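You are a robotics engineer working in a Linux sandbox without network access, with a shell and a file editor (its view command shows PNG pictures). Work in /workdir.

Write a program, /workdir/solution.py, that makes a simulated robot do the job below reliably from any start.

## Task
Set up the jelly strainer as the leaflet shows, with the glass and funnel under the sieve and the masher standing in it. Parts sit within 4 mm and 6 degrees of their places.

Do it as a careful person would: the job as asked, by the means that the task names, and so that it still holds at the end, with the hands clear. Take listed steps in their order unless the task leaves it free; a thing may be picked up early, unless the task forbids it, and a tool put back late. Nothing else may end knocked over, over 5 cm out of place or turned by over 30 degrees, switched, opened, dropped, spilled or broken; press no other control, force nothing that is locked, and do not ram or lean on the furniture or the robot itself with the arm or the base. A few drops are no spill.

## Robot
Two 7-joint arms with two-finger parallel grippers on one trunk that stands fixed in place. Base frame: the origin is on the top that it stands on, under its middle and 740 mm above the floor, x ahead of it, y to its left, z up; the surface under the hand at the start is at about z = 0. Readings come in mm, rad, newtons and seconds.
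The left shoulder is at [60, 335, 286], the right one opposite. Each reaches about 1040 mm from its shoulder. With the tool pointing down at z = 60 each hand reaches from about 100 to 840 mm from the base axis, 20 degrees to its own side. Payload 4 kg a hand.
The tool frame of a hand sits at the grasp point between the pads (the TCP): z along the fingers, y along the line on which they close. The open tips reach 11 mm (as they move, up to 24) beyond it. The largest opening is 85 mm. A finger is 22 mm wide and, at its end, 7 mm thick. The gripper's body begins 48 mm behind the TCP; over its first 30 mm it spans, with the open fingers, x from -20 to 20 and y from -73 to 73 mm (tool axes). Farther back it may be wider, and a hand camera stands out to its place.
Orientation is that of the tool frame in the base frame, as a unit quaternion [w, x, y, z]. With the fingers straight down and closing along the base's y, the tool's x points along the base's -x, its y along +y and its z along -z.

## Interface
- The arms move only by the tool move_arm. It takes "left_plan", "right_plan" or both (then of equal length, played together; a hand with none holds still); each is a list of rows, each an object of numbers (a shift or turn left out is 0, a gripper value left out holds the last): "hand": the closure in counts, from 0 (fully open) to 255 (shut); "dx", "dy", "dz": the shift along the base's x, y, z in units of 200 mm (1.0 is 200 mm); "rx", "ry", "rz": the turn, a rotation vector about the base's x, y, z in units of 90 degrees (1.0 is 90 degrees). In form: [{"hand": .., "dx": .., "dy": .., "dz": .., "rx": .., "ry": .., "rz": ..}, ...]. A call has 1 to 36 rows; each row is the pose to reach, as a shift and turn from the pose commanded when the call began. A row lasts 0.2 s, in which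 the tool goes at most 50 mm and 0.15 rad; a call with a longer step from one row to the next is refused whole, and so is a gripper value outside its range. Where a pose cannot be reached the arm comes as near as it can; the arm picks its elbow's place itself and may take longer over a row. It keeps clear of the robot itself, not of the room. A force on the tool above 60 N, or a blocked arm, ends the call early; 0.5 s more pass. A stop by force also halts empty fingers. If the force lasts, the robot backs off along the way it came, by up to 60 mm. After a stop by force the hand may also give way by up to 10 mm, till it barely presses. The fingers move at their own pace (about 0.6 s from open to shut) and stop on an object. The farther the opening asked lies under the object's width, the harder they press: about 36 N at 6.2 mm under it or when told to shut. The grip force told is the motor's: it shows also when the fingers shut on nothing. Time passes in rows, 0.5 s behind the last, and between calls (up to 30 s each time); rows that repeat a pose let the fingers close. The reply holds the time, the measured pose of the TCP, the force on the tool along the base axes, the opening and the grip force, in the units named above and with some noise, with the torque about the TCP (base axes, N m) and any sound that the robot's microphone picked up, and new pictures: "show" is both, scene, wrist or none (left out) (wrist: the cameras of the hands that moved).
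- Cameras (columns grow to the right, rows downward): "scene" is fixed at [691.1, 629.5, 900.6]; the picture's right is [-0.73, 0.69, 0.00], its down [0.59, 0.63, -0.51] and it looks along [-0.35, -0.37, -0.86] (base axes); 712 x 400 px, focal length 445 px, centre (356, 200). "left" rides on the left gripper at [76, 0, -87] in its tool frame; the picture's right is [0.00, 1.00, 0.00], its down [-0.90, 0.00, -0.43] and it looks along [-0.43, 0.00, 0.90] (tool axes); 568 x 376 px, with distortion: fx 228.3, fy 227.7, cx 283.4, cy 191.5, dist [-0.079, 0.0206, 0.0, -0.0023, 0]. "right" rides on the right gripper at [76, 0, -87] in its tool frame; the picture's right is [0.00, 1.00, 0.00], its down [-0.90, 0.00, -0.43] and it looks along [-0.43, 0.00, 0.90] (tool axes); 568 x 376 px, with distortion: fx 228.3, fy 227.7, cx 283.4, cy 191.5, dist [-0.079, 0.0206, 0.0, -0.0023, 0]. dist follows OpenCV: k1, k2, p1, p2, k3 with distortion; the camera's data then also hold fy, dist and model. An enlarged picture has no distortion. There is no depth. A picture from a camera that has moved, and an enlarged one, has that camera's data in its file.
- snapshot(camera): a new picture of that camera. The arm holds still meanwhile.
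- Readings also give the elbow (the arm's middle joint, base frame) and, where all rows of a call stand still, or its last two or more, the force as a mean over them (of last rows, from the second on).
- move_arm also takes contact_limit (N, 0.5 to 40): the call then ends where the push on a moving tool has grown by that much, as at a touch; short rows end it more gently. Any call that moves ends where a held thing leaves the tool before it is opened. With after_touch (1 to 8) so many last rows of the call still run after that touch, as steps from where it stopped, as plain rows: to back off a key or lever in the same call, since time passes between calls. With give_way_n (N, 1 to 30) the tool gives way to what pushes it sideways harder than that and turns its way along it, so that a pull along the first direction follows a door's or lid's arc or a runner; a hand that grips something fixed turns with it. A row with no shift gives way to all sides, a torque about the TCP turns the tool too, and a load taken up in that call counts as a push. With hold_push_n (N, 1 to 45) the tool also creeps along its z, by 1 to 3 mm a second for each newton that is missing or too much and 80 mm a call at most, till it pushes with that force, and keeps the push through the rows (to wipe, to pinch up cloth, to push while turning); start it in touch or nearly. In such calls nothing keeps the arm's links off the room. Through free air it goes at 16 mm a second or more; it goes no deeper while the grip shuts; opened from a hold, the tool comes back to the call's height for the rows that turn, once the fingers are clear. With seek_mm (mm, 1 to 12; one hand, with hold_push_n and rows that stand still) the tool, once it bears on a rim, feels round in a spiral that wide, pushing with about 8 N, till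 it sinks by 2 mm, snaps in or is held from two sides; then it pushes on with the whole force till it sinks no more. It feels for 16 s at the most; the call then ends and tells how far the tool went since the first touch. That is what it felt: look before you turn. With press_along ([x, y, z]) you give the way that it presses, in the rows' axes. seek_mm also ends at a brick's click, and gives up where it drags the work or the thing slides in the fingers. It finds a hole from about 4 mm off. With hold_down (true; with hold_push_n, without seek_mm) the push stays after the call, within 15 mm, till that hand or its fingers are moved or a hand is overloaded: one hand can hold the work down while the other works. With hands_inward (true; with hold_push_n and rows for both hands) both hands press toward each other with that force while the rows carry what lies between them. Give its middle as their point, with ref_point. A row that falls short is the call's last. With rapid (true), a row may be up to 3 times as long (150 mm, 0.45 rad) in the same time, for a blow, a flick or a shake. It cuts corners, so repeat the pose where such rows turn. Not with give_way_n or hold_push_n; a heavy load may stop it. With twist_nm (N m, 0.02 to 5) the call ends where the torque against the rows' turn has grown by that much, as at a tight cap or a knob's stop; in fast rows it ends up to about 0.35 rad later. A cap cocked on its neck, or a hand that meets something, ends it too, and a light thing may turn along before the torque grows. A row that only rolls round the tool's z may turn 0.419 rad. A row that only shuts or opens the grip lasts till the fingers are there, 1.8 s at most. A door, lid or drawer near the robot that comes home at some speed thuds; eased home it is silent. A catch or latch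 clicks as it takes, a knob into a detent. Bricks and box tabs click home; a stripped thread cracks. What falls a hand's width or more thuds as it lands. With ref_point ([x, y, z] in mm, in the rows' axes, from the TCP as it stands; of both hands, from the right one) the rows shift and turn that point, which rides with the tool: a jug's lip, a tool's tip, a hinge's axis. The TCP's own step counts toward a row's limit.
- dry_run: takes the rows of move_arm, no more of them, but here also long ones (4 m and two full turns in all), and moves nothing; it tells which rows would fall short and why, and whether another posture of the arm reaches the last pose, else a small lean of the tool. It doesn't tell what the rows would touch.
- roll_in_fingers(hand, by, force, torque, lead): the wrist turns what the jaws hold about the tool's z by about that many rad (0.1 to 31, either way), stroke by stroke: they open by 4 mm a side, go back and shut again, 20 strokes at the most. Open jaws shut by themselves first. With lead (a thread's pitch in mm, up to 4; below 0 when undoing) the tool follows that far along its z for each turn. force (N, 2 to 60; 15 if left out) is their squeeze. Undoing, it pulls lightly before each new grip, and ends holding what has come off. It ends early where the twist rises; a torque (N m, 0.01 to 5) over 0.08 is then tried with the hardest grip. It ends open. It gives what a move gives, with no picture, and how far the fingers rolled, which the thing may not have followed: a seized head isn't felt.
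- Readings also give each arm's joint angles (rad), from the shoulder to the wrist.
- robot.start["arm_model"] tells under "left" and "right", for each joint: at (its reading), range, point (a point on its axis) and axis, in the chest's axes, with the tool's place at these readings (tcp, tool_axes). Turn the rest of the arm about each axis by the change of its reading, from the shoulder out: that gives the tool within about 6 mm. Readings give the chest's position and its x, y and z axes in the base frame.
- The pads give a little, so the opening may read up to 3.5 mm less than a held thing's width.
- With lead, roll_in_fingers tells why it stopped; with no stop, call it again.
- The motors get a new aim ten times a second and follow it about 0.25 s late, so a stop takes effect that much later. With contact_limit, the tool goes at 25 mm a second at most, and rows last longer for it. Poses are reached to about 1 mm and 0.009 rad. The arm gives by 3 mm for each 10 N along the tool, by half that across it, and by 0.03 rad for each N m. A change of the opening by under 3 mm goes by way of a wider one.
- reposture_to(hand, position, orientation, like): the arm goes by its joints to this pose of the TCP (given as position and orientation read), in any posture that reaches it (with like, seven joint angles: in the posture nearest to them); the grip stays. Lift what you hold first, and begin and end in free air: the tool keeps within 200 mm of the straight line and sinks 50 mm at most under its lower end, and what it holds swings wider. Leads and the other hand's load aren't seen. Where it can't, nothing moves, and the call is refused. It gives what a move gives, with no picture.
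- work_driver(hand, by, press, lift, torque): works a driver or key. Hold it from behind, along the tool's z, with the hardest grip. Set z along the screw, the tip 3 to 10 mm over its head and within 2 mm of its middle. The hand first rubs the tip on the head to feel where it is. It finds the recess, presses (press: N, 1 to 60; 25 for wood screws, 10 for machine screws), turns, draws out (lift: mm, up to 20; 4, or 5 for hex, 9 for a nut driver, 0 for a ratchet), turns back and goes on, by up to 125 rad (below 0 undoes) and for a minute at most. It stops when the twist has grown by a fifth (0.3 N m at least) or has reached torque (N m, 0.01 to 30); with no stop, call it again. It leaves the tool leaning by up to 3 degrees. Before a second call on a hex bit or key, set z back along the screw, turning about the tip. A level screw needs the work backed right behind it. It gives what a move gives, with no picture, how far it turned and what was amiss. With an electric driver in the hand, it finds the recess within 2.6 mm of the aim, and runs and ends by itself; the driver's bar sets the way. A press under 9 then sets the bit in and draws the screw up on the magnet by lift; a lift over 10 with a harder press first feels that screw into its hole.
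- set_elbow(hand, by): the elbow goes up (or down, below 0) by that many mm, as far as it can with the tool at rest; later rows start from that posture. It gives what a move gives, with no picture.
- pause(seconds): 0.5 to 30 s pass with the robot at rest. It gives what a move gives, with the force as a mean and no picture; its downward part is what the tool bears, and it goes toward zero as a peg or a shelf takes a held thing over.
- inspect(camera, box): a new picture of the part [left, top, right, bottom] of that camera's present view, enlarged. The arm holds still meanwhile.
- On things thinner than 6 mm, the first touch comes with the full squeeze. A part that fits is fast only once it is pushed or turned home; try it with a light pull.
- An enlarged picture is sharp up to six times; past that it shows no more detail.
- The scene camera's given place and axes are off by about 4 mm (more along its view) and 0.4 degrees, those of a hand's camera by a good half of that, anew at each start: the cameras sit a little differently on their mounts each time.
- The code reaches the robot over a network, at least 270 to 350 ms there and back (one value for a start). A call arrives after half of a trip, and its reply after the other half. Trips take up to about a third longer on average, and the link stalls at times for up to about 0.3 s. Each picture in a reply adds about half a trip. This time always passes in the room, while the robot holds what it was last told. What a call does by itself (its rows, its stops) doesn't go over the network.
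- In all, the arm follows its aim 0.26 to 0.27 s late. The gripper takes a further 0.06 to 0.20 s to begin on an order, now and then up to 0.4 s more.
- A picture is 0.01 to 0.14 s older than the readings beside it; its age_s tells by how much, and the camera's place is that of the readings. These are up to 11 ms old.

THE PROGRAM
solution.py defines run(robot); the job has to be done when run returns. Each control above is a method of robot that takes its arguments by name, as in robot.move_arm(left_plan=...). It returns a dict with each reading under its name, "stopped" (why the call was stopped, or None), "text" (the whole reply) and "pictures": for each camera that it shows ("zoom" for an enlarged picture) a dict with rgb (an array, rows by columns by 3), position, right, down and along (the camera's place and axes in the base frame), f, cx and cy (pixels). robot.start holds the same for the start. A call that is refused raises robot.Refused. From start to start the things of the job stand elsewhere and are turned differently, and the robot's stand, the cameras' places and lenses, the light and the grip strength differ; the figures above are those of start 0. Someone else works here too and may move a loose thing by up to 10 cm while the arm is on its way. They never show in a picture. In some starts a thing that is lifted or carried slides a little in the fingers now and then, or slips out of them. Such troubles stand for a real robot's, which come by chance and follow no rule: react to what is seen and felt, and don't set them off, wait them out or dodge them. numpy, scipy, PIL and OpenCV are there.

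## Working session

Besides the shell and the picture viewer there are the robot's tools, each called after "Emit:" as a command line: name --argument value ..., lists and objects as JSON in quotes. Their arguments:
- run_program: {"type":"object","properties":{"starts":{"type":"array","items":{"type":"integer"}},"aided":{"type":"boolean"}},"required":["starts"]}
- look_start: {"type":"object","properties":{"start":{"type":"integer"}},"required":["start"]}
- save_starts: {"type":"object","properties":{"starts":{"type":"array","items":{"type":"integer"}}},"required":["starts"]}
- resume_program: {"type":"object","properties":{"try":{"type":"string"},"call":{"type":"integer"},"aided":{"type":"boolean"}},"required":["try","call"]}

Start 0 reads:
time: 0.0
left_position: [488.8, 525.8, 327.7]
left_orientation: [0.001, 0.0, 1.0, 0.0]
left_contact_force: [-0.1, -0.2, -0.1]
left_ft_torque: [0.0, 0.0, -0.02]
left_gripper_width: 85.2
left_grip_force: 0.0
left_joint angles: [0.082, 0.457, 0.838, 1.326, -0.335, 1.499, -2.414]
left_elbow: [251.3, 322.8, 661.7]
right_position: [370.1, 67.6, 241.1]
right_orientation: [0.0, 0.0, 1.0, 0.0]
right_contact_force: [0.0, -0.3, -0.5]
right_ft_torque: [-0.01, 0.01, -0.02]
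right_gripper_width: 84.9
right_grip_force: 0.1
right_joint angles: [0.913, 0.513, 0.012, 1.388, -0.005, 1.241, 2.241]
right_elbow: [190.9, -167.8, 654.8]
chest position: [-0.0, -0.0, 285.6]
chest axes: [[1.0, 0.0002, 0.0], [-0.0002, 1.0, 0.0], [0.0, 0.0, 1.0]]
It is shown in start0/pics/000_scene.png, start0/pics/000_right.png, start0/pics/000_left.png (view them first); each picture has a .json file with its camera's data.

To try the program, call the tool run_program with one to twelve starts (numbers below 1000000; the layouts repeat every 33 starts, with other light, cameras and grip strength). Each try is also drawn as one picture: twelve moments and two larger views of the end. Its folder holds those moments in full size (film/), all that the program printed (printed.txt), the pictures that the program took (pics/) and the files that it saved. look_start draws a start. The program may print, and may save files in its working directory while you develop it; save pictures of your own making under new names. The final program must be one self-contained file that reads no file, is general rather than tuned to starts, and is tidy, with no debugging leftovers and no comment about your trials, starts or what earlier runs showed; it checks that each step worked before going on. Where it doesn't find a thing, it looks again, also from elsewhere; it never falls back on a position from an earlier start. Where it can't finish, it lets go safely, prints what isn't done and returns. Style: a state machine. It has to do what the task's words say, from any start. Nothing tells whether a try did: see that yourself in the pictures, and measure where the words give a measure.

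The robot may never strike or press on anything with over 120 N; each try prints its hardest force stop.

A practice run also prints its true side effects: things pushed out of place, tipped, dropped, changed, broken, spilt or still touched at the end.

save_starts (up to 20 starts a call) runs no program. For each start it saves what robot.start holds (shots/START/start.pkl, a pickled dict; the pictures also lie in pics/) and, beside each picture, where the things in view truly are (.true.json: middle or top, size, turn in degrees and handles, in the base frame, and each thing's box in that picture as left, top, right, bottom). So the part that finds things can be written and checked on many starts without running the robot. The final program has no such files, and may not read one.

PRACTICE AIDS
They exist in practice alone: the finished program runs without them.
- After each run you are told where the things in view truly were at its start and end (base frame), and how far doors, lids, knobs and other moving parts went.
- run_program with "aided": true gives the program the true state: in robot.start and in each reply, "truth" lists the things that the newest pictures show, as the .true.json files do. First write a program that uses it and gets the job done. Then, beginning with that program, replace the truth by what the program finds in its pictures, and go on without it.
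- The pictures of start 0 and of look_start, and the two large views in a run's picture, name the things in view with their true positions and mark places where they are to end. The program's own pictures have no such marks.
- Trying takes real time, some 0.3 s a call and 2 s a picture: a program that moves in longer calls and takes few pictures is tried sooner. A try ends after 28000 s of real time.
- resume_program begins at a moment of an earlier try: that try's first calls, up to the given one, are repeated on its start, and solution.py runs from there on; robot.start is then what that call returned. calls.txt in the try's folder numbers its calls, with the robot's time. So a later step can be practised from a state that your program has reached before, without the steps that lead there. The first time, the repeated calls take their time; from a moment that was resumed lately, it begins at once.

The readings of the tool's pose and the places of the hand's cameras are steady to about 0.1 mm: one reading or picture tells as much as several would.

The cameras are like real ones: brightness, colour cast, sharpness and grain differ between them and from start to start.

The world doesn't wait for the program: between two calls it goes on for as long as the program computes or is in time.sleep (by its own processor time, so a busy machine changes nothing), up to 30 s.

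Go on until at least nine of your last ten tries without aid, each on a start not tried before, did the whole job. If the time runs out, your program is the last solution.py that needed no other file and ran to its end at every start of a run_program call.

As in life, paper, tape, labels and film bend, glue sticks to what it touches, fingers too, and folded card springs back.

```bash
cd /workdir; ls -laR . | head -50; cat start0/pics/*.json; nproc; free -g; python3 -V
```

```text
.:
total 16
drwxr-xr-x  4 agent agent 4096 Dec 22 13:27 .
drwxr-xr-x 22 root  root  4096 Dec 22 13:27 ..
drwxr-xr-x  2 agent agent 4096 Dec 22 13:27 pics
drwxr-xr-x  3 agent agent 4096 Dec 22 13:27 start0

./pics:
total 8
drwxr-xr-x 2 agent agent 4096 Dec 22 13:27 .
drwxr-xr-x 4 agent agent 4096 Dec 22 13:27 ..

./start0:
total 12
drwxr-xr-x 3 agent agent 4096 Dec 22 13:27 .
drwxr-xr-x 4 agent agent 4096 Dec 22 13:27 ..
drwxr-xr-x 2 agent agent 4096 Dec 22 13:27 pics

./start0/pics:
total 972
drwxr-xr-x 2 agent agent   4096 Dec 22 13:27 .
drwxr-xr-x 3 agent agent   4096 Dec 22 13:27 ..
-rw-r--r-- 1 agent agent    268 Jan  1  1970 000_left.json
-rw-r--r-- 1 agent agent 274539 Jan  1  1970 000_left.png
-rw-r--r-- 1 agent agent    264 Jan  1  1970 000_right.json
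-rw-r--r-- 1 agent agent 285835 Jan  1  1970 000_right.png
-rw-r--r-- 1 agent agent    194 Jan  1  1970 000_scene.json
-rw-r--r-- 1 agent agent 406084 Jan  1  1970 000_scene.png
{"position": [413.4, 525.9, 413.6], "right": [0.0009, 1.0, 0.0003], "down": [0.9021, -0.0009, 0.4317], "along": [0.4317, -0.0002, -0.9021], "f": 228.3, "cx": 283.4, "cy": 191.5, "fy": 227.7, "dist": [-0.079, 0.0206, 0.0, -0.0023, 0], "model": "radial", "age_s": 0.022}{"position": [294.1, 67.6, 328.4], "right": [0.0, 1.0, -0.0007], "down": [0.9027, 0.0002, 0.4304], "along": [0.4304, -0.0006, -0.9027], "f": 228.3, "cx": 283.4, "cy": 191.5, "fy": 227.7, "dist": [-0.079, 0.0206, 0.0, -0.0023, 0], "model": "radial", "age_s": 0.045}{"position": [691.1, 629.5, 900.6], "right": [-0.727, 0.6866, 0.0], "down": [0.5926, 0.6275, -0.5051], "along": [-0.3468, -0.3672, -0.8631], "f": 444.9, "cx": 356.0, "cy": 200.0, "age_s": 0.074}2
               total        used        free      shared  buff/cache   available
Mem:               3           0           3           0           0           3
Swap:              0           0           0
Python 3.13.15
```

View /workdir/start0/pics/000_scene.png

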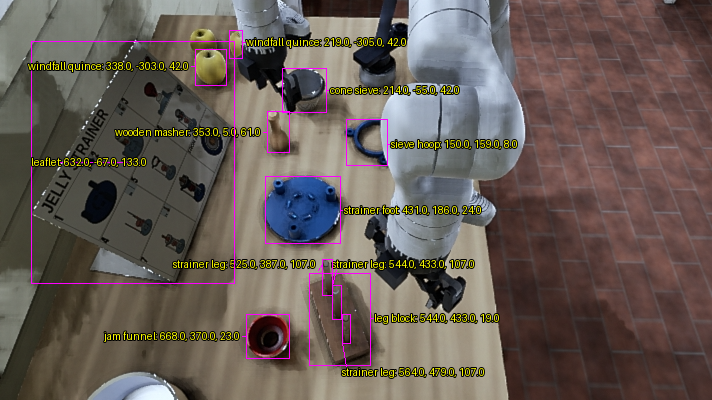

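View /workdir/start0/pics/000_right.png

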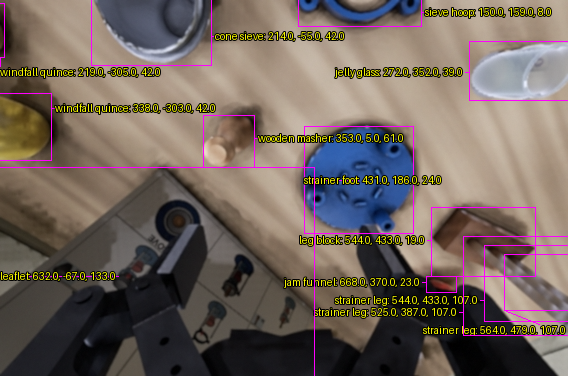

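View /workdir/start0/pics/000_left.png

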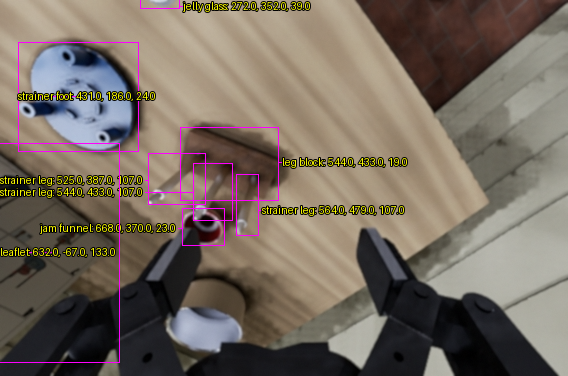

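Emit:
save_starts --starts '[0,1,2,3,4,5,6,7,8,9,10,11,12,13,14,15,16,17,18,19]'

```text
shots/0: start.pkl, pics/000_scene.true.json, pics/000_right.true.json, pics/000_left.true.json
shots/1: start.pkl, pics/000_scene.true.json, pics/000_right.true.json, pics/000_left.true.json
shots/2: start.pkl, pics/000_scene.true.json, pics/000_right.true.json, pics/000_left.true.json
shots/3: start.pkl, pics/000_scene.true.json, pics/000_right.true.json, pics/000_left.true.json
shots/4: start.pkl, pics/000_scene.true.json, pics/000_right.true.json, pics/000_left.true.json
shots/5: start.pkl, pics/000_scene.true.json, pics/000_right.true.json, pics/000_left.true.json
shots/6: start.pkl, pics/000_scene.true.json, pics/000_right.true.json, pics/000_left.true.json
shots/7: start.pkl, pics/000_scene.true.json, pics/000_right.true.json, pics/000_left.true.json
shots/8: start.pkl, pics/000_scene.true.json, pics/000_right.true.json, pics/000_left.true.json
shots/9: start.pkl, pics/000_scene.true.json, pics/000_right.true.json, pics/000_left.true.json
shots/10: start.pkl, pics/000_scene.true.json, pics/000_right.true.json, pics/000_left.true.json
shots/11: start.pkl, pics/000_scene.true.json, pics/000_right.true.json, pics/000_left.true.json
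shots/12: start.pkl, pics/000_scene.true.json, pics/000_right.true.json, pics/000_left.true.json
shots/13: start.pkl, pics/000_scene.true.json, pics/000_right.true.json, pics/000_left.true.json
shots/14: start.pkl, pics/000_scene.true.json, pics/000_right.true.json, pics/000_left.true.json
shots/15: start.pkl, pics/000_scene.true.json, pics/000_right.true.json, pics/000_left.true.json
shots/16: start.pkl, pics/000_scene.true.json, pics/000_right.true.json, pics/000_left.true.json
shots/17: start.pkl, pics/000_scene.true.json, pics/000_right.true.json, pics/000_left.true.json
shots/18: start.pkl, pics/000_scene.true.json, pics/000_right.true.json, pics/000_left.true.json
shots/19: start.pkl, pics/000_scene.true.json, pics/000_right.true.json, pics/000_left.true.json
```

Emit:
save_starts --starts '[20,21,22,23,24,25,26,27,28,29,30,31,32]'

```text
shots/20: start.pkl, pics/000_scene.true.json, pics/000_right.true.json, pics/000_left.true.json
shots/21: start.pkl, pics/000_scene.true.json, pics/000_right.true.json, pics/000_left.true.json
shots/22: start.pkl, pics/000_scene.true.json, pics/000_right.true.json, pics/000_left.true.json
shots/23: start.pkl, pics/000_scene.true.json, pics/000_right.true.json, pics/000_left.true.json
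shots/24: start.pkl, pics/000_scene.true.json, pics/000_right.true.json, pics/000_left.true.json
shots/25: start.pkl, pics/000_scene.true.json, pics/000_right.true.json, pics/000_left.true.json
shots/26: start.pkl, pics/000_scene.true.json, pics/000_right.true.json, pics/000_left.true.json
shots/27: start.pkl, pics/000_scene.true.json, pics/000_right.true.json, pics/000_left.true.json
shots/28: start.pkl, pics/000_scene.true.json, pics/000_right.true.json, pics/000_left.true.json
shots/29: start.pkl, pics/000_scene.true.json, pics/000_right.true.json, pics/000_left.true.json
shots/30: start.pkl, pics/000_scene.true.json, pics/000_right.true.json, pics/000_left.true.json
shots/31: start.pkl, pics/000_scene.true.json, pics/000_right.true.json, pics/000_left.true.json
shots/32: start.pkl, pics/000_scene.true.json, pics/000_right.true.json, pics/000_left.true.json
```

```bash
cd /workdir; ls -R shots/0; cat shots/0/pics/000_scene.true.json; echo; cat shots/0/pics/000_right.true.json; python3 -c "
import pickle
d=pickle.load(open('shots/0/start.pkl','rb'))
for k,v in d.items():
    if k=='pictures':
        for c,p in v.items(): print(c,{a:(b if a!='rgb' else b.shape) for a,b in p.items()})
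    else: print(k,v)
"; pip list 2>/dev/null; which gcc g++ cc
```

```text
shots/0:
pics
start.pkl

shots/0/pics:
000_left.json
000_left.png
000_left.true.json
000_right.json
000_right.png
000_right.true.json
000_scene.json
000_scene.png
000_scene.true.json
{"time_s": 0.0, "things": [{"name": "strainer foot", "centre": [431.0, 186.0, 24.0], "size": [172.0, 172.0, 47.0], "yaw": -53.0, "tilt": 0, "foot_top_z": [0.0, 47.0], "box": [265, 176, 340, 243]}, {"name": "strainer leg", "centre": [564.0, 479.0, 107.0], "size": [12.0, 12.0, 197.0], "yaw": -113.0, "tilt": 0, "foot_top_z": [8.0, 205.0], "box": [342, 314, 350, 343]}, {"name": "strainer leg", "centre": [544.0, 433.0, 107.0], "size": [12.0, 12.0, 197.0], "yaw": -113.0, "tilt": 0, "foot_top_z": [8.0, 205.0], "box": [332, 285, 341, 319]}, {"name": "strainer leg", "centre": [525.0, 387.0, 107.0], "size": [12.0, 12.0, 197.0], "yaw": -113.0, "tilt": 0, "foot_top_z": [8.0, 205.0], "box": [322, 259, 332, 295]}, {"name": "jelly glass", "centre": [272.0, 352.0, 39.0], "size": [56.0, 56.0, 78.0], "yaw": -116.0, "tilt": 0, "foot_top_z": [0.0, 78.0]}, {"name": "jam funnel", "centre": [668.0, 370.0, 23.0], "size": [80.0, 80.0, 46.0], "yaw": -51.0, "tilt": 0, "foot_top_z": [0.0, 46.0], "box": [246, 314, 289, 358]}, {"name": "sieve hoop", "centre": [150.0, 159.0, 8.0], "size": [142.0, 136.0, 16.0], "yaw": 90.0, "tilt": 0, "foot_top_z": [0.0, 16.0], "box": [346, 119, 387, 165]}, {"name": "cone sieve", "centre": [214.0, -55.0, 42.0], "size": [110.0, 107.0, 84.0], "yaw": 36.0, "tilt": 0, "foot_top_z": [0.0, 84.0], "box": [282, 68, 326, 112]}, {"name": "wooden masher", "centre": [353.0, 5.0, 61.0], "size": [48.0, 48.0, 122.0], "yaw": -89.0, "tilt": 0, "foot_top_z": [0.0, 122.0], "box": [267, 111, 289, 152]}, {"name": "leg block", "centre":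 [544.0, 433.0, 19.0], "size": [160.0, 70.0, 38.0], "yaw": -113.0, "tilt": 0, "foot_top_z": [0.0, 38.0], "box": [309, 273, 370, 365]}, {"name": "leaflet", "centre": [632.0, -67.0, 133.0], "size": [420.0, 193.0, 265.0], "yaw": -143.0, "tilt": 0, "foot_top_z": [0.0, 265.0], "box": [31, 41, 234, 283]}, {"name": "windfall quince", "centre": [338.0, -303.0, 42.0], "size": [85.0, 83.0, 85.0], "yaw": -135.0, "tilt": 8, "foot_top_z": [-8.0, 92.0], "box": [195, 49, 226, 85]}, {"name": "windfall quince", "centre": [219.0, -305.0, 42.0], "size": [85.0, 83.0, 85.0], "yaw": -35.0, "tilt": 8, "foot_top_z": [-8.0, 92.0], "box": [229, 30, 242, 58]}]}
{"time_s": 0.0, "things": [{"name": "strainer foot", "centre": [431.0, 186.0, 24.0], "size": [172.0, 172.0, 47.0], "yaw": -53.0, "tilt": 0, "foot_top_z": [0.0, 47.0], "box": [304, 126, 413, 233]}, {"name": "strainer leg", "centre": [564.0, 479.0, 107.0], "size": [12.0, 12.0, 197.0], "yaw": -113.0, "tilt": 0, "foot_top_z": [8.0, 205.0], "box": [504, 254, 574, 310]}, {"name": "strainer leg", "centre": [544.0, 433.0, 107.0], "size": [12.0, 12.0, 197.0], "yaw": -113.0, "tilt": 0, "foot_top_z": [8.0, 205.0], "box": [484, 245, 574, 321]}, {"name": "strainer leg", "centre": [525.0, 387.0, 107.0], "size": [12.0, 12.0, 197.0], "yaw": -113.0, "tilt": 0, "foot_top_z": [8.0, 205.0], "box": [463, 236, 575, 335]}, {"name": "jelly glass", "centre": [272.0, 352.0, 39.0], "size": [56.0, 56.0, 78.0], "yaw": -116.0, "tilt": 0, "foot_top_z": [0.0, 78.0], "box": [469, 41, 575, 100]}, {"name": "jam funnel", "centre": [668.0, 370.0, 23.0], "size": [80.0, 80.0, 46.0], "yaw": -51.0, "tilt": 0, "foot_top_z": [0.0, 46.0], "box": [426, 276, 456, 292]}, {"name": "sieve hoop", "centre": [150.0, 159.0, 8.0], "size": [142.0, 136.0, 16.0], "yaw": 90.0, "tilt": 0, "foot_top_z":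 [0.0, 16.0], "box": [298, -7, 421, 26]}, {"name": "cone sieve", "centre": [214.0, -55.0, 42.0], "size": [110.0, 107.0, 84.0], "yaw": 36.0, "tilt": 0, "foot_top_z": [0.0, 84.0], "box": [91, -7, 211, 65]}, {"name": "wooden masher", "centre": [353.0, 5.0, 61.0], "size": [48.0, 48.0, 122.0], "yaw": -89.0, "tilt": 0, "foot_top_z": [0.0, 122.0], "box": [203, 115, 254, 167]}, {"name": "leg block", "centre": [544.0, 433.0, 19.0], "size": [160.0, 70.0, 38.0], "yaw": -113.0, "tilt": 0, "foot_top_z": [0.0, 38.0], "box": [431, 207, 535, 276]}, {"name": "leaflet", "centre": [632.0, -67.0, 133.0], "size": [420.0, 193.0, 265.0], "yaw": -143.0, "tilt": 0, "foot_top_z": [0.0, 265.0], "box": [-18, 167, 314, 390]}, {"name": "windfall quince", "centre": [338.0, -303.0, 42.0], "size": [85.0, 83.0, 85.0], "yaw": -135.0, "tilt": 8, "foot_top_z": [-8.0, 92.0], "box": [-13, 93, 51, 160]}, {"name": "windfall quince", "centre": [219.0, -305.0, 42.0], "size": [85.0, 83.0, 85.0], "yaw": -35.0, "tilt": 8, "foot_top_z": [-8.0, 92.0], "box": [-17, 3, 4, 57]}]}stopped None
text time: 0.0
left_position: [488.8, 525.8, 327.7]
left_orientation: [0.001, 0.0, 1.0, 0.0]
left_contact_force: [-0.1, -0.2, -0.1]
left_ft_torque: [0.0, 0.0, -0.02]
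left_gripper_width: 85.2
left_grip_force: 0.0
left_joint angles: [0.082, 0.457, 0.838, 1.326, -0.335, 1.499, -2.414]
left_elbow: [251.3, 322.8, 661.7]
right_position: [370.1, 67.6, 241.1]
right_orientation: [0.0, 0.0, 1.0, 0.0]
right_contact_force: [0.0, -0.3, -0.5]
right_ft_torque: [-0.01, 0.01, -0.02]
right_gripper_width: 84.9
right_grip_force: 0.1
right_joint angles: [0.913, 0.513, 0.012, 1.388, -0.005, 1.241, 2.241]
right_elbow: [190.9, -167.8, 654.8]
chest position: [-0.0, -0.0, 285.6]
chest axes: [[1.0, 0.0002, 0.0], [-0.0002, 1.0, 0.0], [0.0, 0.0, 1.0]]
time 0.0
left_position [488.8, 525.8, 327.7]
left_orientation [0.001, 0.0, 1.0, 0.0]
left_contact_force [-0.1, -0.2, -0.1]
left_ft_torque [0.0, 0.0, -0.02]
left_gripper_width 85.2
left_grip_force 0.0
left_joint angles [0.082, 0.457, 0.838, 1.326, -0.335, 1.499, -2.414]
left_elbow [251.3, 322.8, 661.7]
right_position [370.1, 67.6, 241.1]
right_orientation [0.0, 0.0, 1.0, 0.0]
right_contact_force [0.0, -0.3, -0.5]
right_ft_torque [-0.01, 0.01, -0.02]
right_gripper_width 84.9
right_grip_force 0.1
right_joint angles [0.913, 0.513, 0.012, 1.388, -0.005, 1.241, 2.241]
right_elbow [190.9, -167.8, 654.8]
chest position [-0.0, -0.0, 285.6]
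chest axes [[1.0, 0.0002, 0.0], [-0.0002, 1.0, 0.0], [0.0, 0.0, 1.0]]
scene {'position': array([691.1, 629.5, 900.6]), 'right': array([-0.727 ,  0.6866,  0.    ]), 'down': array([ 0.5926,  0.6275, -0.5051]), 'along': array([-0.3468, -0.3672, -0.8631]), 'f': 444.9, 'cx': 356.0, 'cy': 200.0, 'age_s': 0.074, 'rgb': (400, 712, 3)}
right {'position': array([294.1,  67.6, 328.4]), 'right': array([ 0.e+00,  1.e+00, -7.e-04]), 'down': array([9.027e-01, 2.000e-04, 4.304e-01]), 'along': array([ 4.304e-01, -6.000e-04, -9.027e-01]), 'f': 228.3, 'cx': 283.4, 'cy': 191.5, 'fy': 227.7, 'dist': array([-0.079 ,  0.0206,  0.    , -0.0023,  0.    ]), 'model': 'radial', 'age_s': 0.045, 'rgb': (376, 568, 3)}
left {'position': array([413.4, 525.9, 413.6]), 'right': array([9.e-04, 1.e+00, 3.e-04]), 'down': array([ 9.021e-01, -9.000e-04,  4.317e-01]), 'along': array([ 4.317e-01, -2.000e-04, -9.021e-01]), 'f': 228.3, 'cx': 283.4, 'cy': 191.5, 'fy': 227.7, 'dist': array([-0.079 ,  0.0206,  0.    , -0.0023,  0.    ]), 'model': 'radial', 'age_s': 0.022, 'rgb': (376, 568, 3)}
arm_model {'left': {'at': [0.08151, 0.45745, 0.83828, 1.3268, -0.33563, 1.49941, -2.41431], 'range': [[-3.05433, 3.05433], [-2.19911, 2.19911], [-3.05433, 3.05433], [0.03491, 2.53073], [-3.05433, 3.05433], [-2.04204, 2.04204], [-3.05433, 3.05433]], 'point': [[60.0, 330.0, -128.3], [60.4, 335.4, 0.0], [153.6, 334.2, 188.8], [250.0, 322.0, 375.5], [409.3, 455.6, 358.8], [488.4, 525.7, 351.4], [488.7, 525.7, 184.0]], 'axis': [[0.0, 0.0, -1.0], [0.0814, 0.9967, 0.0], [0.4401, -0.0359, 0.8972], [-0.6105, 0.7208, 0.3283], [0.7453, 0.663, -0.0698], [-0.6647, 0.7471, -0.0002], [0.0012, 0.0009, -1.0]], 'slides': [False, False, False, False, False, False, False], 'tcp': [488.8, 525.8, 41.9], 'tool_axes': [[-1.0, 0.0003, -0.0012], [0.0003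, 1.0, 0.0009], [0.0012, 0.0009, -1.0]]}, 'right': {'at': [0.91263, 0.51313, 0.01152, 1.38736, -0.00593, 1.2411, 2.24118], 'range': [[-3.05433, 3.05433], [-2.19911, 2.19911], [-3.05433, 3.05433], [0.03491, 2.53073], [-3.05433, 3.05433], [-2.04204, 2.04204], [-3.05433, 3.05433]], 'point': [[60.0, -330.0, -128.3], [64.3, -333.3, 0.0], [132.5, -255.5, 183.3], [190.6, -169.8, 366.6], [308.1, -11.3, 299.1], [370.2, 67.3, 264.8], [370.1, 67.5, 97.3]], 'axis': [[0.0, 0.0, 1.0], [-0.7911, 0.6117, 0.0], [-0.3002, -0.3883, -0.8712], [-0.7849, 0.6195, -0.0056], [-0.5876, -0.7416, 0.3237], [-0.7838, 0.6211, 0.0], [-0.0001, -0.0001, 1.0]], 'slides': [False, False, False, False, False, False, False], 'tcp': [370.1, 67.5, -44.7], 'tool_axes': [[-1.0, -0.0003, -0.0001], [-0.0003, 1.0, 0.0001], [0.0001, 0.0001, -1.0]]}}which: no gcc in (/usr/local/sbin:/usr/local/bin:/usr/sbin:/usr/bin:/sbin:/bin)
which: no g++ in (/usr/local/sbin:/usr/local/bin:/usr/sbin:/usr/bin:/sbin:/bin)
which: no cc in (/usr/local/sbin:/usr/local/bin:/usr/sbin:/usr/bin:/sbin:/bin)
```

```bash
cd /workdir; mkdir -p dev v; cat > dev/common.py <<'E'
import json,pickle,numpy as np,cv2
from PIL import Image
def start(s): return pickle.load(open(f'/workdir/shots/{s}/start.pkl','rb'))
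def truth(s):
    out=[]
    for c in ('scene','left','right'):
        for t in json.load(open(f'/workdir/shots/{s}/pics/000_{c}.true.json'))['things']:
            if not any(o['name']==t['name'] and o['centre']==t['centre'] for o in out): out.append(t)
    return out
def sheet(ims,cols,path,scale=1):
    ims=[cv2.resize(np.asarray(i)[...,:3],None,fx=scale,fy=scale,interpolation=cv2.INTER_AREA if scale<1 else cv2.INTER_CUBIC) for i in ims]
    h=max(i.shape[0] for i in ims);w=max(i.shape[1] for i in ims)
    rows=(len(ims)+cols-1)//cols
    S=np.zeros((rows*h,cols*w,3),np.uint8)
    for k,i in enumerate(ims): S[k//cols*h:k//cols*h+i.shape[0],k%cols*w:k%cols*w+i.shape[1]]=i
    Image.fromarray(S).save(path)
E
cd dev; python3 -c "
from common import *
import scipy,cv2;print(scipy.__version__,cv2.__version__,np.__version__)
for s in range(33):
    d=start(s)
    print(s,d['left_position'],d['right_position'],d['pictures']['scene']['position'],d['chest position'],d['pictures']['scene']['f'])
    print('   ','; '.join(f\"{t['name'].split()[-1]} {t['centre'][0]:.0f},{t['centre'][1]:.0f} y{t['yaw']:.0f}\" for t in truth(s) if t['name']!='strainer leg'))
"
python3 -c "
from common import *
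import collections
D=collections.defaultdict(list)
for s in range(33):
    for t in truth(s): D[t['name']].append(tuple(int(x) for x in t['size']+t['foot_top_z']))
for k,v in D.items(): print(k,collections.Counter(v))
"
```

```text
1.16.1 4.12.0 2.3.5
0 [488.8, 525.8, 327.7] [370.1, 67.6, 241.1] [691.1 629.5 900.6] [-0.0, -0.0, 285.6] 444.9
    foot 431,186 y-53; glass 272,352 y-116; funnel 668,370 y-51; hoop 150,159 y90; sieve 214,-55 y36; masher 353,5 y-89; block 544,433 y-113; leaflet 632,-67 y-143; quince 338,-303 y-135; quince 219,-305 y-35
1 [453.8, 512.8, 319.8] [376.1, 14.1, 267.4] [-185.8 -405.1  825. ] [0.1, -0.2, 285.8] 440.6
    foot 363,84 y88; glass 428,304 y148; funnel 200,315 y19; hoop 164,-120 y-3; sieve 383,-205 y-101; masher 94,79 y52; pan 580,605 y75; leaflet 635,137 y-91; block 312,270 y-91
2 [342.4, 307.2, 363.7] [373.7, 43.4, 311.7] [-453.7  733.7 1049.3] [0.1, 0.0, 285.7] 549.5
    foot 170,110 y-89; glass 4,124 y173; funnel -41,257 y166; hoop 21,-155 y-73; sieve 266,-255 y4; masher 338,-51 y150; leaflet 511,12 y-89; block 286,315 y-103; pan 480,605 y75
3 [373.9, 335.2, 276.1] [431.2, -616.6, 276.3] [ -25.  -974.2  845.9] [0.1, -0.1, 285.7] 528.8
    foot 265,-291 y-84; funnel 299,58 y83; hoop 185,-554 y44; sieve 440,-592 y37; masher 455,-174 y-79; quince 603,-726 y-90; quince 521,-811 y10; pan 580,205 y75; quince 645,-828 y-40; leaflet 644,-267 y-96
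4 [537.3, 81.4, 325.9] [431.1, -331.1, 287.3] [-109.6  319.6  889.9] [0.1, -0.0, 285.8] 437.8
    foot 298,-90 y6; glass 267,59 y-81; funnel 185,217 y46; hoop 100,-192 y-86; sieve 246,-389 y64; masher 401,-297 y12; leaflet 584,-174 y-89; block 391,119 y-116; quince 603,-526 y-90; quince 521,-611 y10; pan 580,405 y75; quince 645,-628 y-40
5 [495.8, 539.8, 317.3] [376.2, 8.6, 322.3] [-198.6  -80.7  783.4] [-0.0, 0.1, 285.7] 434.5
    foot 297,344 y39; glass 630,487 y100; funnel 453,434 y-39; hoop 141,182 y81; sieve 285,-10 y103; masher 491,103 y-64; leaflet 638,25 y-133; block 492,256 y-139; quince 338,-303 y-135; quince 219,-305 y-35
6 [437.8, 612.1, 310.1] [375.9, 19.7, 291.0] [-354.2  166.1  745.3] [-0.0, 0.0, 285.7] 429.9
    foot 309,323 y-10; glass 599,134 y7; funnel 503,195 y6; hoop 111,165 y-128; sieve 332,-12 y34; masher 428,96 y-124; leaflet 702,-6 y-130; quince 338,-303 y-135; block 599,367 y-157; quince 219,-305 y-35
7 [370.6, 272.1, 370.4] [440.1, -133.7, 331.3] [-496.9 -760.2 1393.3] [-0.1, -0.1, 285.7] 549.5
    foot 241,59 y-89; glass 312,198 y0; funnel 230,332 y51; hoop 185,-136 y0; sieve 271,-305 y90; masher 407,-85 y115; block 410,244 y-95; leaflet 632,39 y-96; quince 603,-376 y-90; quince 521,-461 y10
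8 [426.4, 172.1, 361.8] [460.2, -289.5, 298.9] [187.6 633.7 722.2] [0.2, 0.1, 285.8] 489.9
    foot 230,-27 y-94; glass 381,-55 y-127; funnel 69,186 y-139; hoop 212,-309 y99; sieve 417,-224 y162; masher 451,57 y-19; quince 603,-426 y-90; quince 521,-511 y10; block 292,236 y-81; leaflet 650,-31 y-97; quince 645,-528 y-40
9 [386.1, 249.6, 310.1] [374.5, -37.2, 303.5] [122.9 720.6 790.6] [0.1, 0.1, 285.7] 424.9
    foot 229,105 y-85; glass 458,85 y163; funnel 160,411 y166; hoop 148,-140 y12; sieve 293,-317 y127; masher 287,-94 y118; block 319,304 y-103; leaflet 651,117 y-96
10 [369.6, 506.5, 320.2] [370.2, 65.8, 241.3] [-170.   889.4  379.1] [0.1, -0.1, 285.7] 489.7
    foot 251,190 y98; glass 202,339 y168; funnel 126,466 y-4; hoop 202,-87 y151; sieve 528,9 y-77; masher 416,77 y105; block 432,353 y-103; leaflet 626,309 y-86; pan 580,705 y75; quince 603,-226 y-90
11 [363.2, 551.8, 329.0] [372.3, 54.8, 269.0] [-449.6 -355.9 1070.5] [0.0, -0.1, 286.0] 549.5
    foot 212,165 y-83; glass 239,356 y-93; funnel 106,454 y116; hoop 146,-102 y168; sieve 372,-77 y-168; masher 370,213 y32; leaflet 598,204 y-96; pan 530,655 y75; block 358,374 y-114; quince 553,-276 y-90
12 [450.1, 530.2, 268.7] [372.1, 57.3, 304.5] [-227.3 -349.5  858.3] [0.2, 0.0, 285.9] 460.2
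    foot 277,119 y-95; glass 205,263 y-71; funnel 148,423 y98; hoop 156,-116 y-85; sieve 324,-226 y152; masher 459,228 y-67; pan 580,605 y75; block 363,331 y-96; leaflet 646,151 y-93
13 [542.4, 37.8, 280.0] [430.8, -331.2, 261.9] [-70.9 432.1 785. ] [-0.1, 0.0, 285.8] 504.3
    foot 357,-112 y-86; glass 433,56 y-160; funnel 220,139 y35; hoop 94,-177 y97; sieve 247,-353 y116; masher 426,-280 y87; leaflet 623,-138 y-100; block 340,110 y-90; quince 603,-526 y-90; quince 521,-611 y10; pan 580,405 y75; quince 645,-628 y-40
14 [420.3, 558.1, 282.3] [375.9, 12.9, 315.8] [683.7 722.2 830.2] [0.1, -0.1, 285.8] 491.4
    foot 293,324 y15; glass 461,475 y-131; funnel 494,210 y-176; hoop 139,112 y32; sieve 262,-20 y101; masher 370,114 y97; leaflet 673,1 y-136; block 619,317 y-166; quince 338,-303 y-135; quince 219,-305 y-35
15 [512.8, 462.6, 333.0] [375.5, -24.3, 360.3] [-418.9 -766.4  841.7] [0.0, 0.2, 285.9] 549.5
    foot 247,100 y-90; glass 230,278 y29; funnel 186,433 y9; hoop 233,-85 y-90; sieve 387,-206 y-8; masher 255,-241 y113; pan 580,605 y75; leaflet 498,120 y-96; block 322,318 y-91
16 [473.1, 430.4, 282.8] [375.8, -17.8, 324.7] [-163.7 -423.2  892.6] [0.1, 0.1, 285.8] 439.8
    foot 212,93 y-93; glass 167,267 y141; funnel 391,136 y64; hoop 141,-165 y152; sieve 316,-267 y-11; masher 428,-66 y20; pan 580,605 y75; block 383,303 y-86; leaflet 606,210 y-94
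17 [437.9, 598.4, 262.2] [376.2, -3.1, 349.8] [607.2 730.3 843.5] [-0.0, 0.1, 285.9] 410.7
    foot 395,272 y-136; glass 524,199 y-159; funnel 405,489 y99; hoop 139,131 y-110; sieve 254,-20 y59; masher 402,30 y154; leaflet 620,-24 y-148; block 609,387 y-125; quince 338,-303 y-135
18 [354.8, 517.0, 345.7] [371.2, 61.8, 306.6] [ 481.3 1051.5  786.3] [-0.0, 0.1, 286.0] 532.3
    foot 378,287 y-134; glass 560,599 y148; funnel 442,130 y-45; hoop 176,161 y-111; sieve 386,-116 y-129; masher 327,109 y135; leaflet 705,16 y-133; block 616,267 y-116
19 [472.9, 267.3, 304.4] [437.7, -140.7, 277.7] [ -54.5  -43.4 1079. ] [-0.1, 0.0, 285.8] 476.8
    foot 233,9 y-97; glass 56,162 y11; funnel 213,335 y-43; hoop 207,-243 y71; sieve 425,-222 y-165; masher 446,3 y118; block 352,206 y-100; leaflet 617,81 y-85; pan 580,505 y75; quince 603,-426 y-90; quince 521,-511 y10
20 [415.3, 498.3, 338.1] [451.6, 86.1, 274.1] [-491.   919.2  942.3] [-0.1, 0.0, 285.9] 549.5
    foot 216,300 y-87; glass 409,361 y158; funnel 138,509 y-163; hoop 159,69 y-163; sieve 384,5 y-179; masher 416,194 y-90; leaflet 613,235 y-88; block 356,551 y-121; quince 603,-126 y-90; quince 521,-211 y10; pan 580,805 y75; quince 645,-228 y-40
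21 [419.3, 188.5, 355.9] [490.0, -235.1, 263.7] [-293.1  352.8  856.9] [0.1, -0.2, 285.7] 493.4
    foot 265,-62 y90; glass 399,163 y-140; funnel 93,186 y176; hoop 67,-155 y-89; sieve 276,-287 y-122; masher 443,-83 y31; quince 553,-476 y-90; leaflet 591,44 y-89; quince 471,-561 y10; block 217,206 y-87; pan 530,455 y75; quince 595,-578 y-40
22 [464.1, 421.7, 295.1] [376.3, 0.5, 341.9] [-1189.2  -459.3  1582.5] [-0.0, 0.2, 286.0] 549.5
    foot 385,260 y-55; glass 467,64 y-89; funnel 479,610 y-14; hoop 130,165 y-2; sieve 219,-116 y-148; masher 294,13 y-91; block 649,289 y-168; leaflet 683,6 y-128; quince 337,-303 y-135
23 [459.5, 17.3, 371.1] [438.0, -458.2, 332.3] [-1004.1   618.2  1028.1] [-0.0, 0.2, 285.8] 549.5
    foot 233,-41 y-87; glass 437,-79 y-50; funnel 41,221 y176; hoop 239,-227 y-95; sieve 199,-462 y96; masher 393,-378 y-61; quince 521,-561 y10; quince 603,-476 y-90; leaflet 651,-18 y-76; quince 645,-578 y-40; block 354,157 y-56
24 [437.5, 141.7, 305.3] [423.2, -180.1, 314.9] [-549.1 -796.3  813.4] [0.0, -0.1, 286.0] 549.5
    foot 376,2 y-85; glass 149,70 y119; funnel 34,200 y11; hoop 133,-135 y7; sieve 303,-324 y-45; masher 367,-146 y-149; leaflet 623,-102 y-94; block 271,196 y-80; quince 603,-426 y-90; quince 521,-511 y10; pan 580,505 y75
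25 [370.6, 506.0, 341.5] [373.9, 41.9, 354.0] [641.6 880.2 768.4] [0.1, -0.1, 285.8] 436.6
    foot 330,306 y-136; glass 347,493 y150; funnel 454,541 y89; hoop 261,119 y43; sieve 194,-74 y-63; masher 179,233 y-131; leaflet 597,-45 y-132; block 607,372 y-143
26 [494.2, 226.3, 315.6] [431.7, -158.5, 323.4] [-338.3 -525.  1166.3] [-0.2, 0.1, 285.9] 549.5
    foot 207,19 y-97; glass 379,23 y117; funnel 192,242 y49; hoop 246,-190 y-93; sieve 250,-405 y-91; masher 395,-134 y-116; block 398,170 y-62; leaflet 629,-24 y-103; pan 580,505 y75; quince 603,-426 y-90
27 [423.0, 180.8, 358.4] [494.2, -226.6, 286.9] [-159.1  287.1  834.4] [0.0, 0.0, 285.8] 479.8
    foot 196,60 y2; glass 359,37 y63; funnel 199,240 y-3; hoop 205,-180 y23; sieve 188,-359 y89; masher 342,-146 y-178; leaflet 646,-23 y-84; quince 603,-426 y-90; block 404,230 y-121; quince 521,-511 y10; quince 645,-528 y-40
28 [455.5, 589.4, 318.8] [375.3, 24.4, 298.0] [-227.5  159.2  975.8] [-0.1, 0.1, 285.9] 486.8
    foot 416,111 y-55; glass 297,429 y-45; funnel 538,601 y-149; hoop 162,217 y-52; sieve 311,-85 y19; masher 341,295 y24; leaflet 691,78 y-134; quince 337,-303 y-135; block 620,252 y-121; quince 219,-305 y-35
29 [444.8, 116.0, 288.2] [479.3, -256.7, 302.2] [-303.2  202.   918.8] [-0.0, 0.1, 285.9] 509.7
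    foot 295,9 y8; glass 95,50 y-174; funnel 202,255 y-117; hoop 197,-207 y102; sieve 433,-303 y109; masher 350,-147 y-155; leaflet 596,41 y-71; block 355,211 y-103; quince 603,-426 y-90; quince 521,-511 y10; quince 645,-528 y-40
30 [442.3, 126.2, 301.1] [495.0, -224.4, 286.5] [-8.0000e-01 -1.6000e+01  1.0619e+03] [-0.2, 0.2, 285.7] 477.9
    foot 242,-8 y-89; glass 245,153 y-52; funnel 8,188 y154; hoop 208,-197 y-85; sieve 368,-382 y165; masher 395,-203 y-125; leaflet 587,-53 y-96; block 359,218 y-101; quince 603,-426 y-90; quince 521,-511 y10; quince 645,-528 y-40
31 [497.0, 564.8, 262.2] [375.8, 17.1, 318.1] [-1396.7  -348.6  1232.2] [0.1, -0.1, 286.0] 549.5
    foot 311,336 y34; glass 403,201 y-126; funnel 511,474 y-133; hoop 140,95 y-139; sieve 264,-14 y51; masher 444,43 y144; leaflet 680,-5 y-134; block 645,281 y-156; quince 337,-303 y-135
32 [427.2, 170.8, 315.7] [464.6, -282.2, 302.9] [ -910.1 -1402.5  1462.2] [0.0, 0.1, 285.9] 549.5
    foot 258,2 y-89; glass 71,91 y164; funnel 211,309 y21; hoop 264,-188 y-90; sieve 213,-378 y130; masher 399,-254 y17; block 361,193 y-61; quince 603,-426 y-90; leaflet 573,-30 y-98; quince 521,-511 y10; quince 645,-528 y-40; pan 580,505 y75
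strainer foot Counter({(172, 172, 47, 0, 47): 33})
strainer leg Counter({(12, 12, 197, 8, 205): 98})
jelly glass Counter({(56, 56, 78, 0, 78): 32})
jam funnel Counter({(80, 80, 46, 0, 46): 33})
sieve hoop Counter({(142, 136, 16, 0, 16): 33})
cone sieve Counter({(110, 107, 84, 0, 84): 33})
wooden masher Counter({(48, 48, 122, 0, 122): 33})
leg block Counter({(160, 70, 38, 0, 38): 32})
leaflet Counter({(420, 193, 265, 0, 265): 33})
windfall quince Counter({(85, 83, 85, -8, 92): 44, (75, 73, 75, -4, 77): 11})
stewing pan Counter({(289, 176, 92, 0, 92): 16})
```

```bash
cd /workdir/dev; python3 -c "
from common import *
for k in range(3):
    sheet([start(s)['pictures']['scene']['rgb'] for s in range(k*12,min(33,k*12+12))],3,f'../v/scenes{k}.png',0.9)
"
```

```text
(no output)
```

View /workdir/v/scenes0.png

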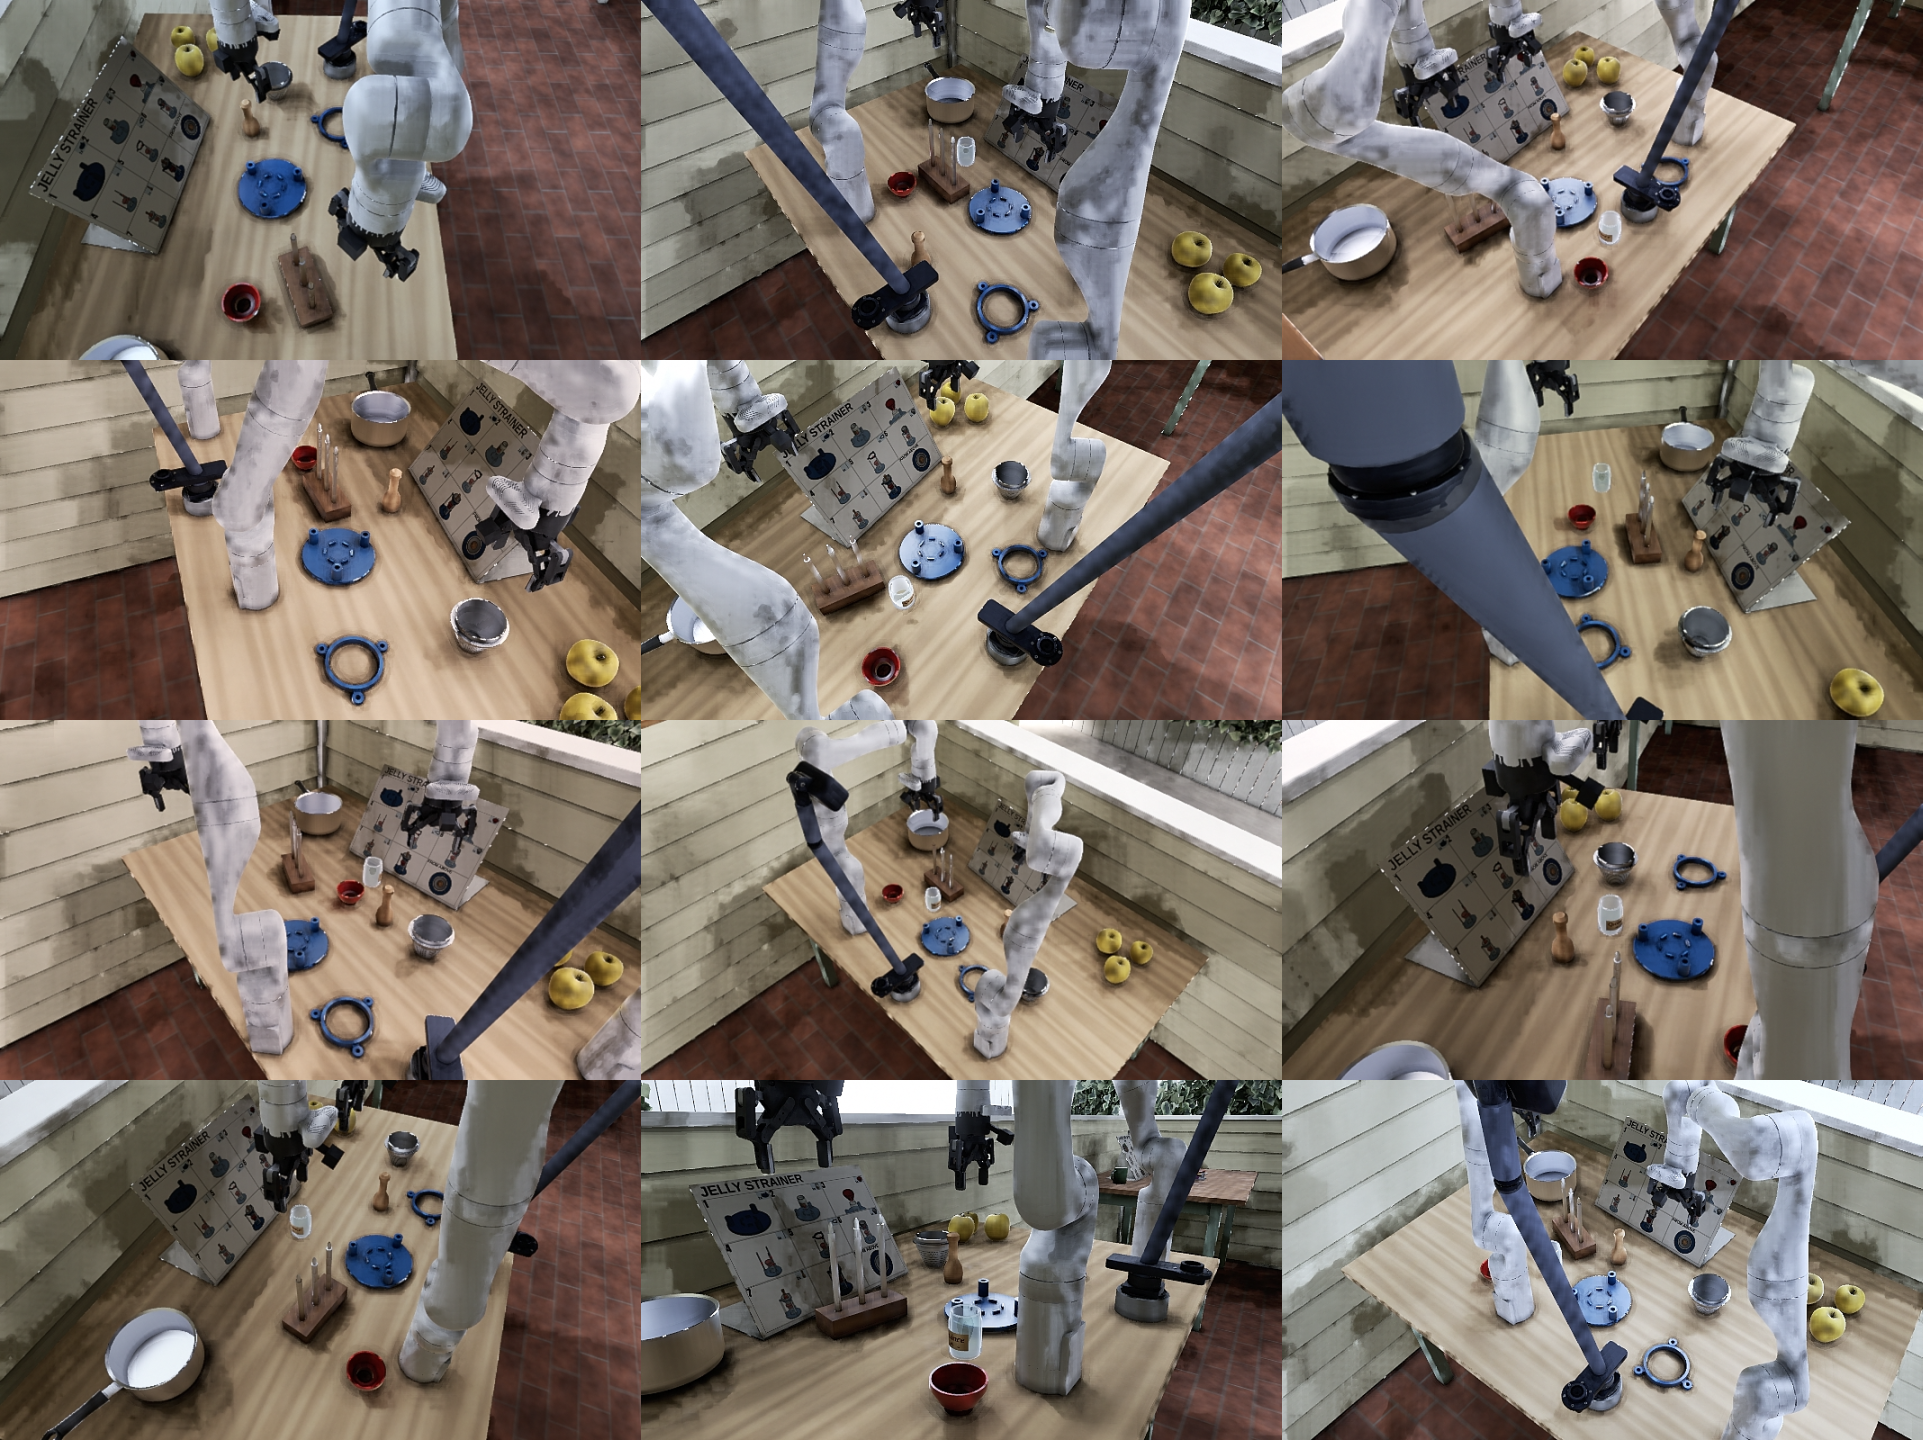

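```bash
cd /workdir; cat > dev/lib0.py <<'E'
import numpy as np, cv2, pickle
from scipy.spatial.transform import Rotation as Rot
from PIL import Image
def qR(q): return Rot.from_quat([q[1],q[2],q[3],q[0]]).as_matrix()
def Rq(R):
    q=Rot.from_matrix(R).as_quat(); return [float(q[3]),float(q[0]),float(q[1]),float(q[2])]
DOWN=np.diag([-1.,1,-1])
def Rz(a): return Rot.from_euler('z',a,degrees=True).as_matrix()
def Ry(a): return Rot.from_euler('y',a,degrees=True).as_matrix()
def Rx(a): return Rot.from_euler('x',a,degrees=True).as_matrix()
class B:
    def __init__(s,robot):
        s.r=robot; s.last=robot.start
        s.p={h:np.array(s.last[h+'_position']) for h in('left','right')}
        s.R={h:qR(s.last[h+'_orientation']) for h in('left','right')}
    def move(s,h,p,R=None,hand=None,step=40,**kw):
        R=s.R[h] if R is None else R
        p=np.array(p,float)
        d=p-s.p[h]; rv=Rot.from_matrix(R@s.R[h].T).as_rotvec()
        n=int(max(1,np.ceil(np.linalg.norm(d)/step),np.ceil(np.linalg.norm(rv)/.14)))
        rows=[]
        for i in range(1,n+1):
            a=d*i/n/200;b=rv*i/n/(np.pi/2)
            row=dict(dx=a[0],dy=a[1],dz=a[2],rx=b[0],ry=b[1],rz=b[2])
            row={k:float(v) for k,v in row.items()}
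            if hand is not None: row['hand']=hand
            rows.append(row)
        s.last=s.r.move_arm(**{h+'_plan':rows},**kw)
        s.p[h]=p;s.R[h]=R
        print(h,'to',p.round(1),'at',s.last[h+'_position'],s.last['stopped'],s.last[h+'_joint angles'])
        return s.last
E
cat dev/lib0.py > solution.py; cat >> solution.py <<'E'
def run(robot):
    b=B(robot)
    r=robot.inspect(camera='scene',box=[50,100,300,280]); print(r['text'], {k:v for k,v in r['pictures']['zoom'].items() if k!='rgb'},r['pictures']['zoom']['rgb'].shape)
    r=robot.inspect(camera='scene',box=[190,145,310,290])
    r=robot.inspect(camera='scene',box=[200,145,290,200])
    r=robot.inspect(camera='scene',box=[325,215,430,315])
    r=robot.inspect(camera='scene',box=[300,300,410,380])
    r=robot.inspect(camera='scene',box=[285,155,385,230])
    r=b.move('left',[330,330,330],Ry(-75)@DOWN,show='both'); print(r['text'])
    r=robot.inspect(camera='left',box=[130,60,430,260]); print(r['text'], {k:v for k,v in r['pictures']['zoom'].items() if k!='rgb'},r['pictures']['zoom']['rgb'].shape)
    r=robot.inspect(camera='left',box=[0,0,568,376]); print(r['text'], {k:v for k,v in r['pictures']['zoom'].items() if k!='rgb'},r['pictures']['zoom']['rgb'].shape)
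    print(robot.dry_run(left_plan=[dict(dx=0.1),dict(dx=5)]))
    import os; print(os.getcwd(), os.listdir('.'))
E
```

```text
(no output)
```

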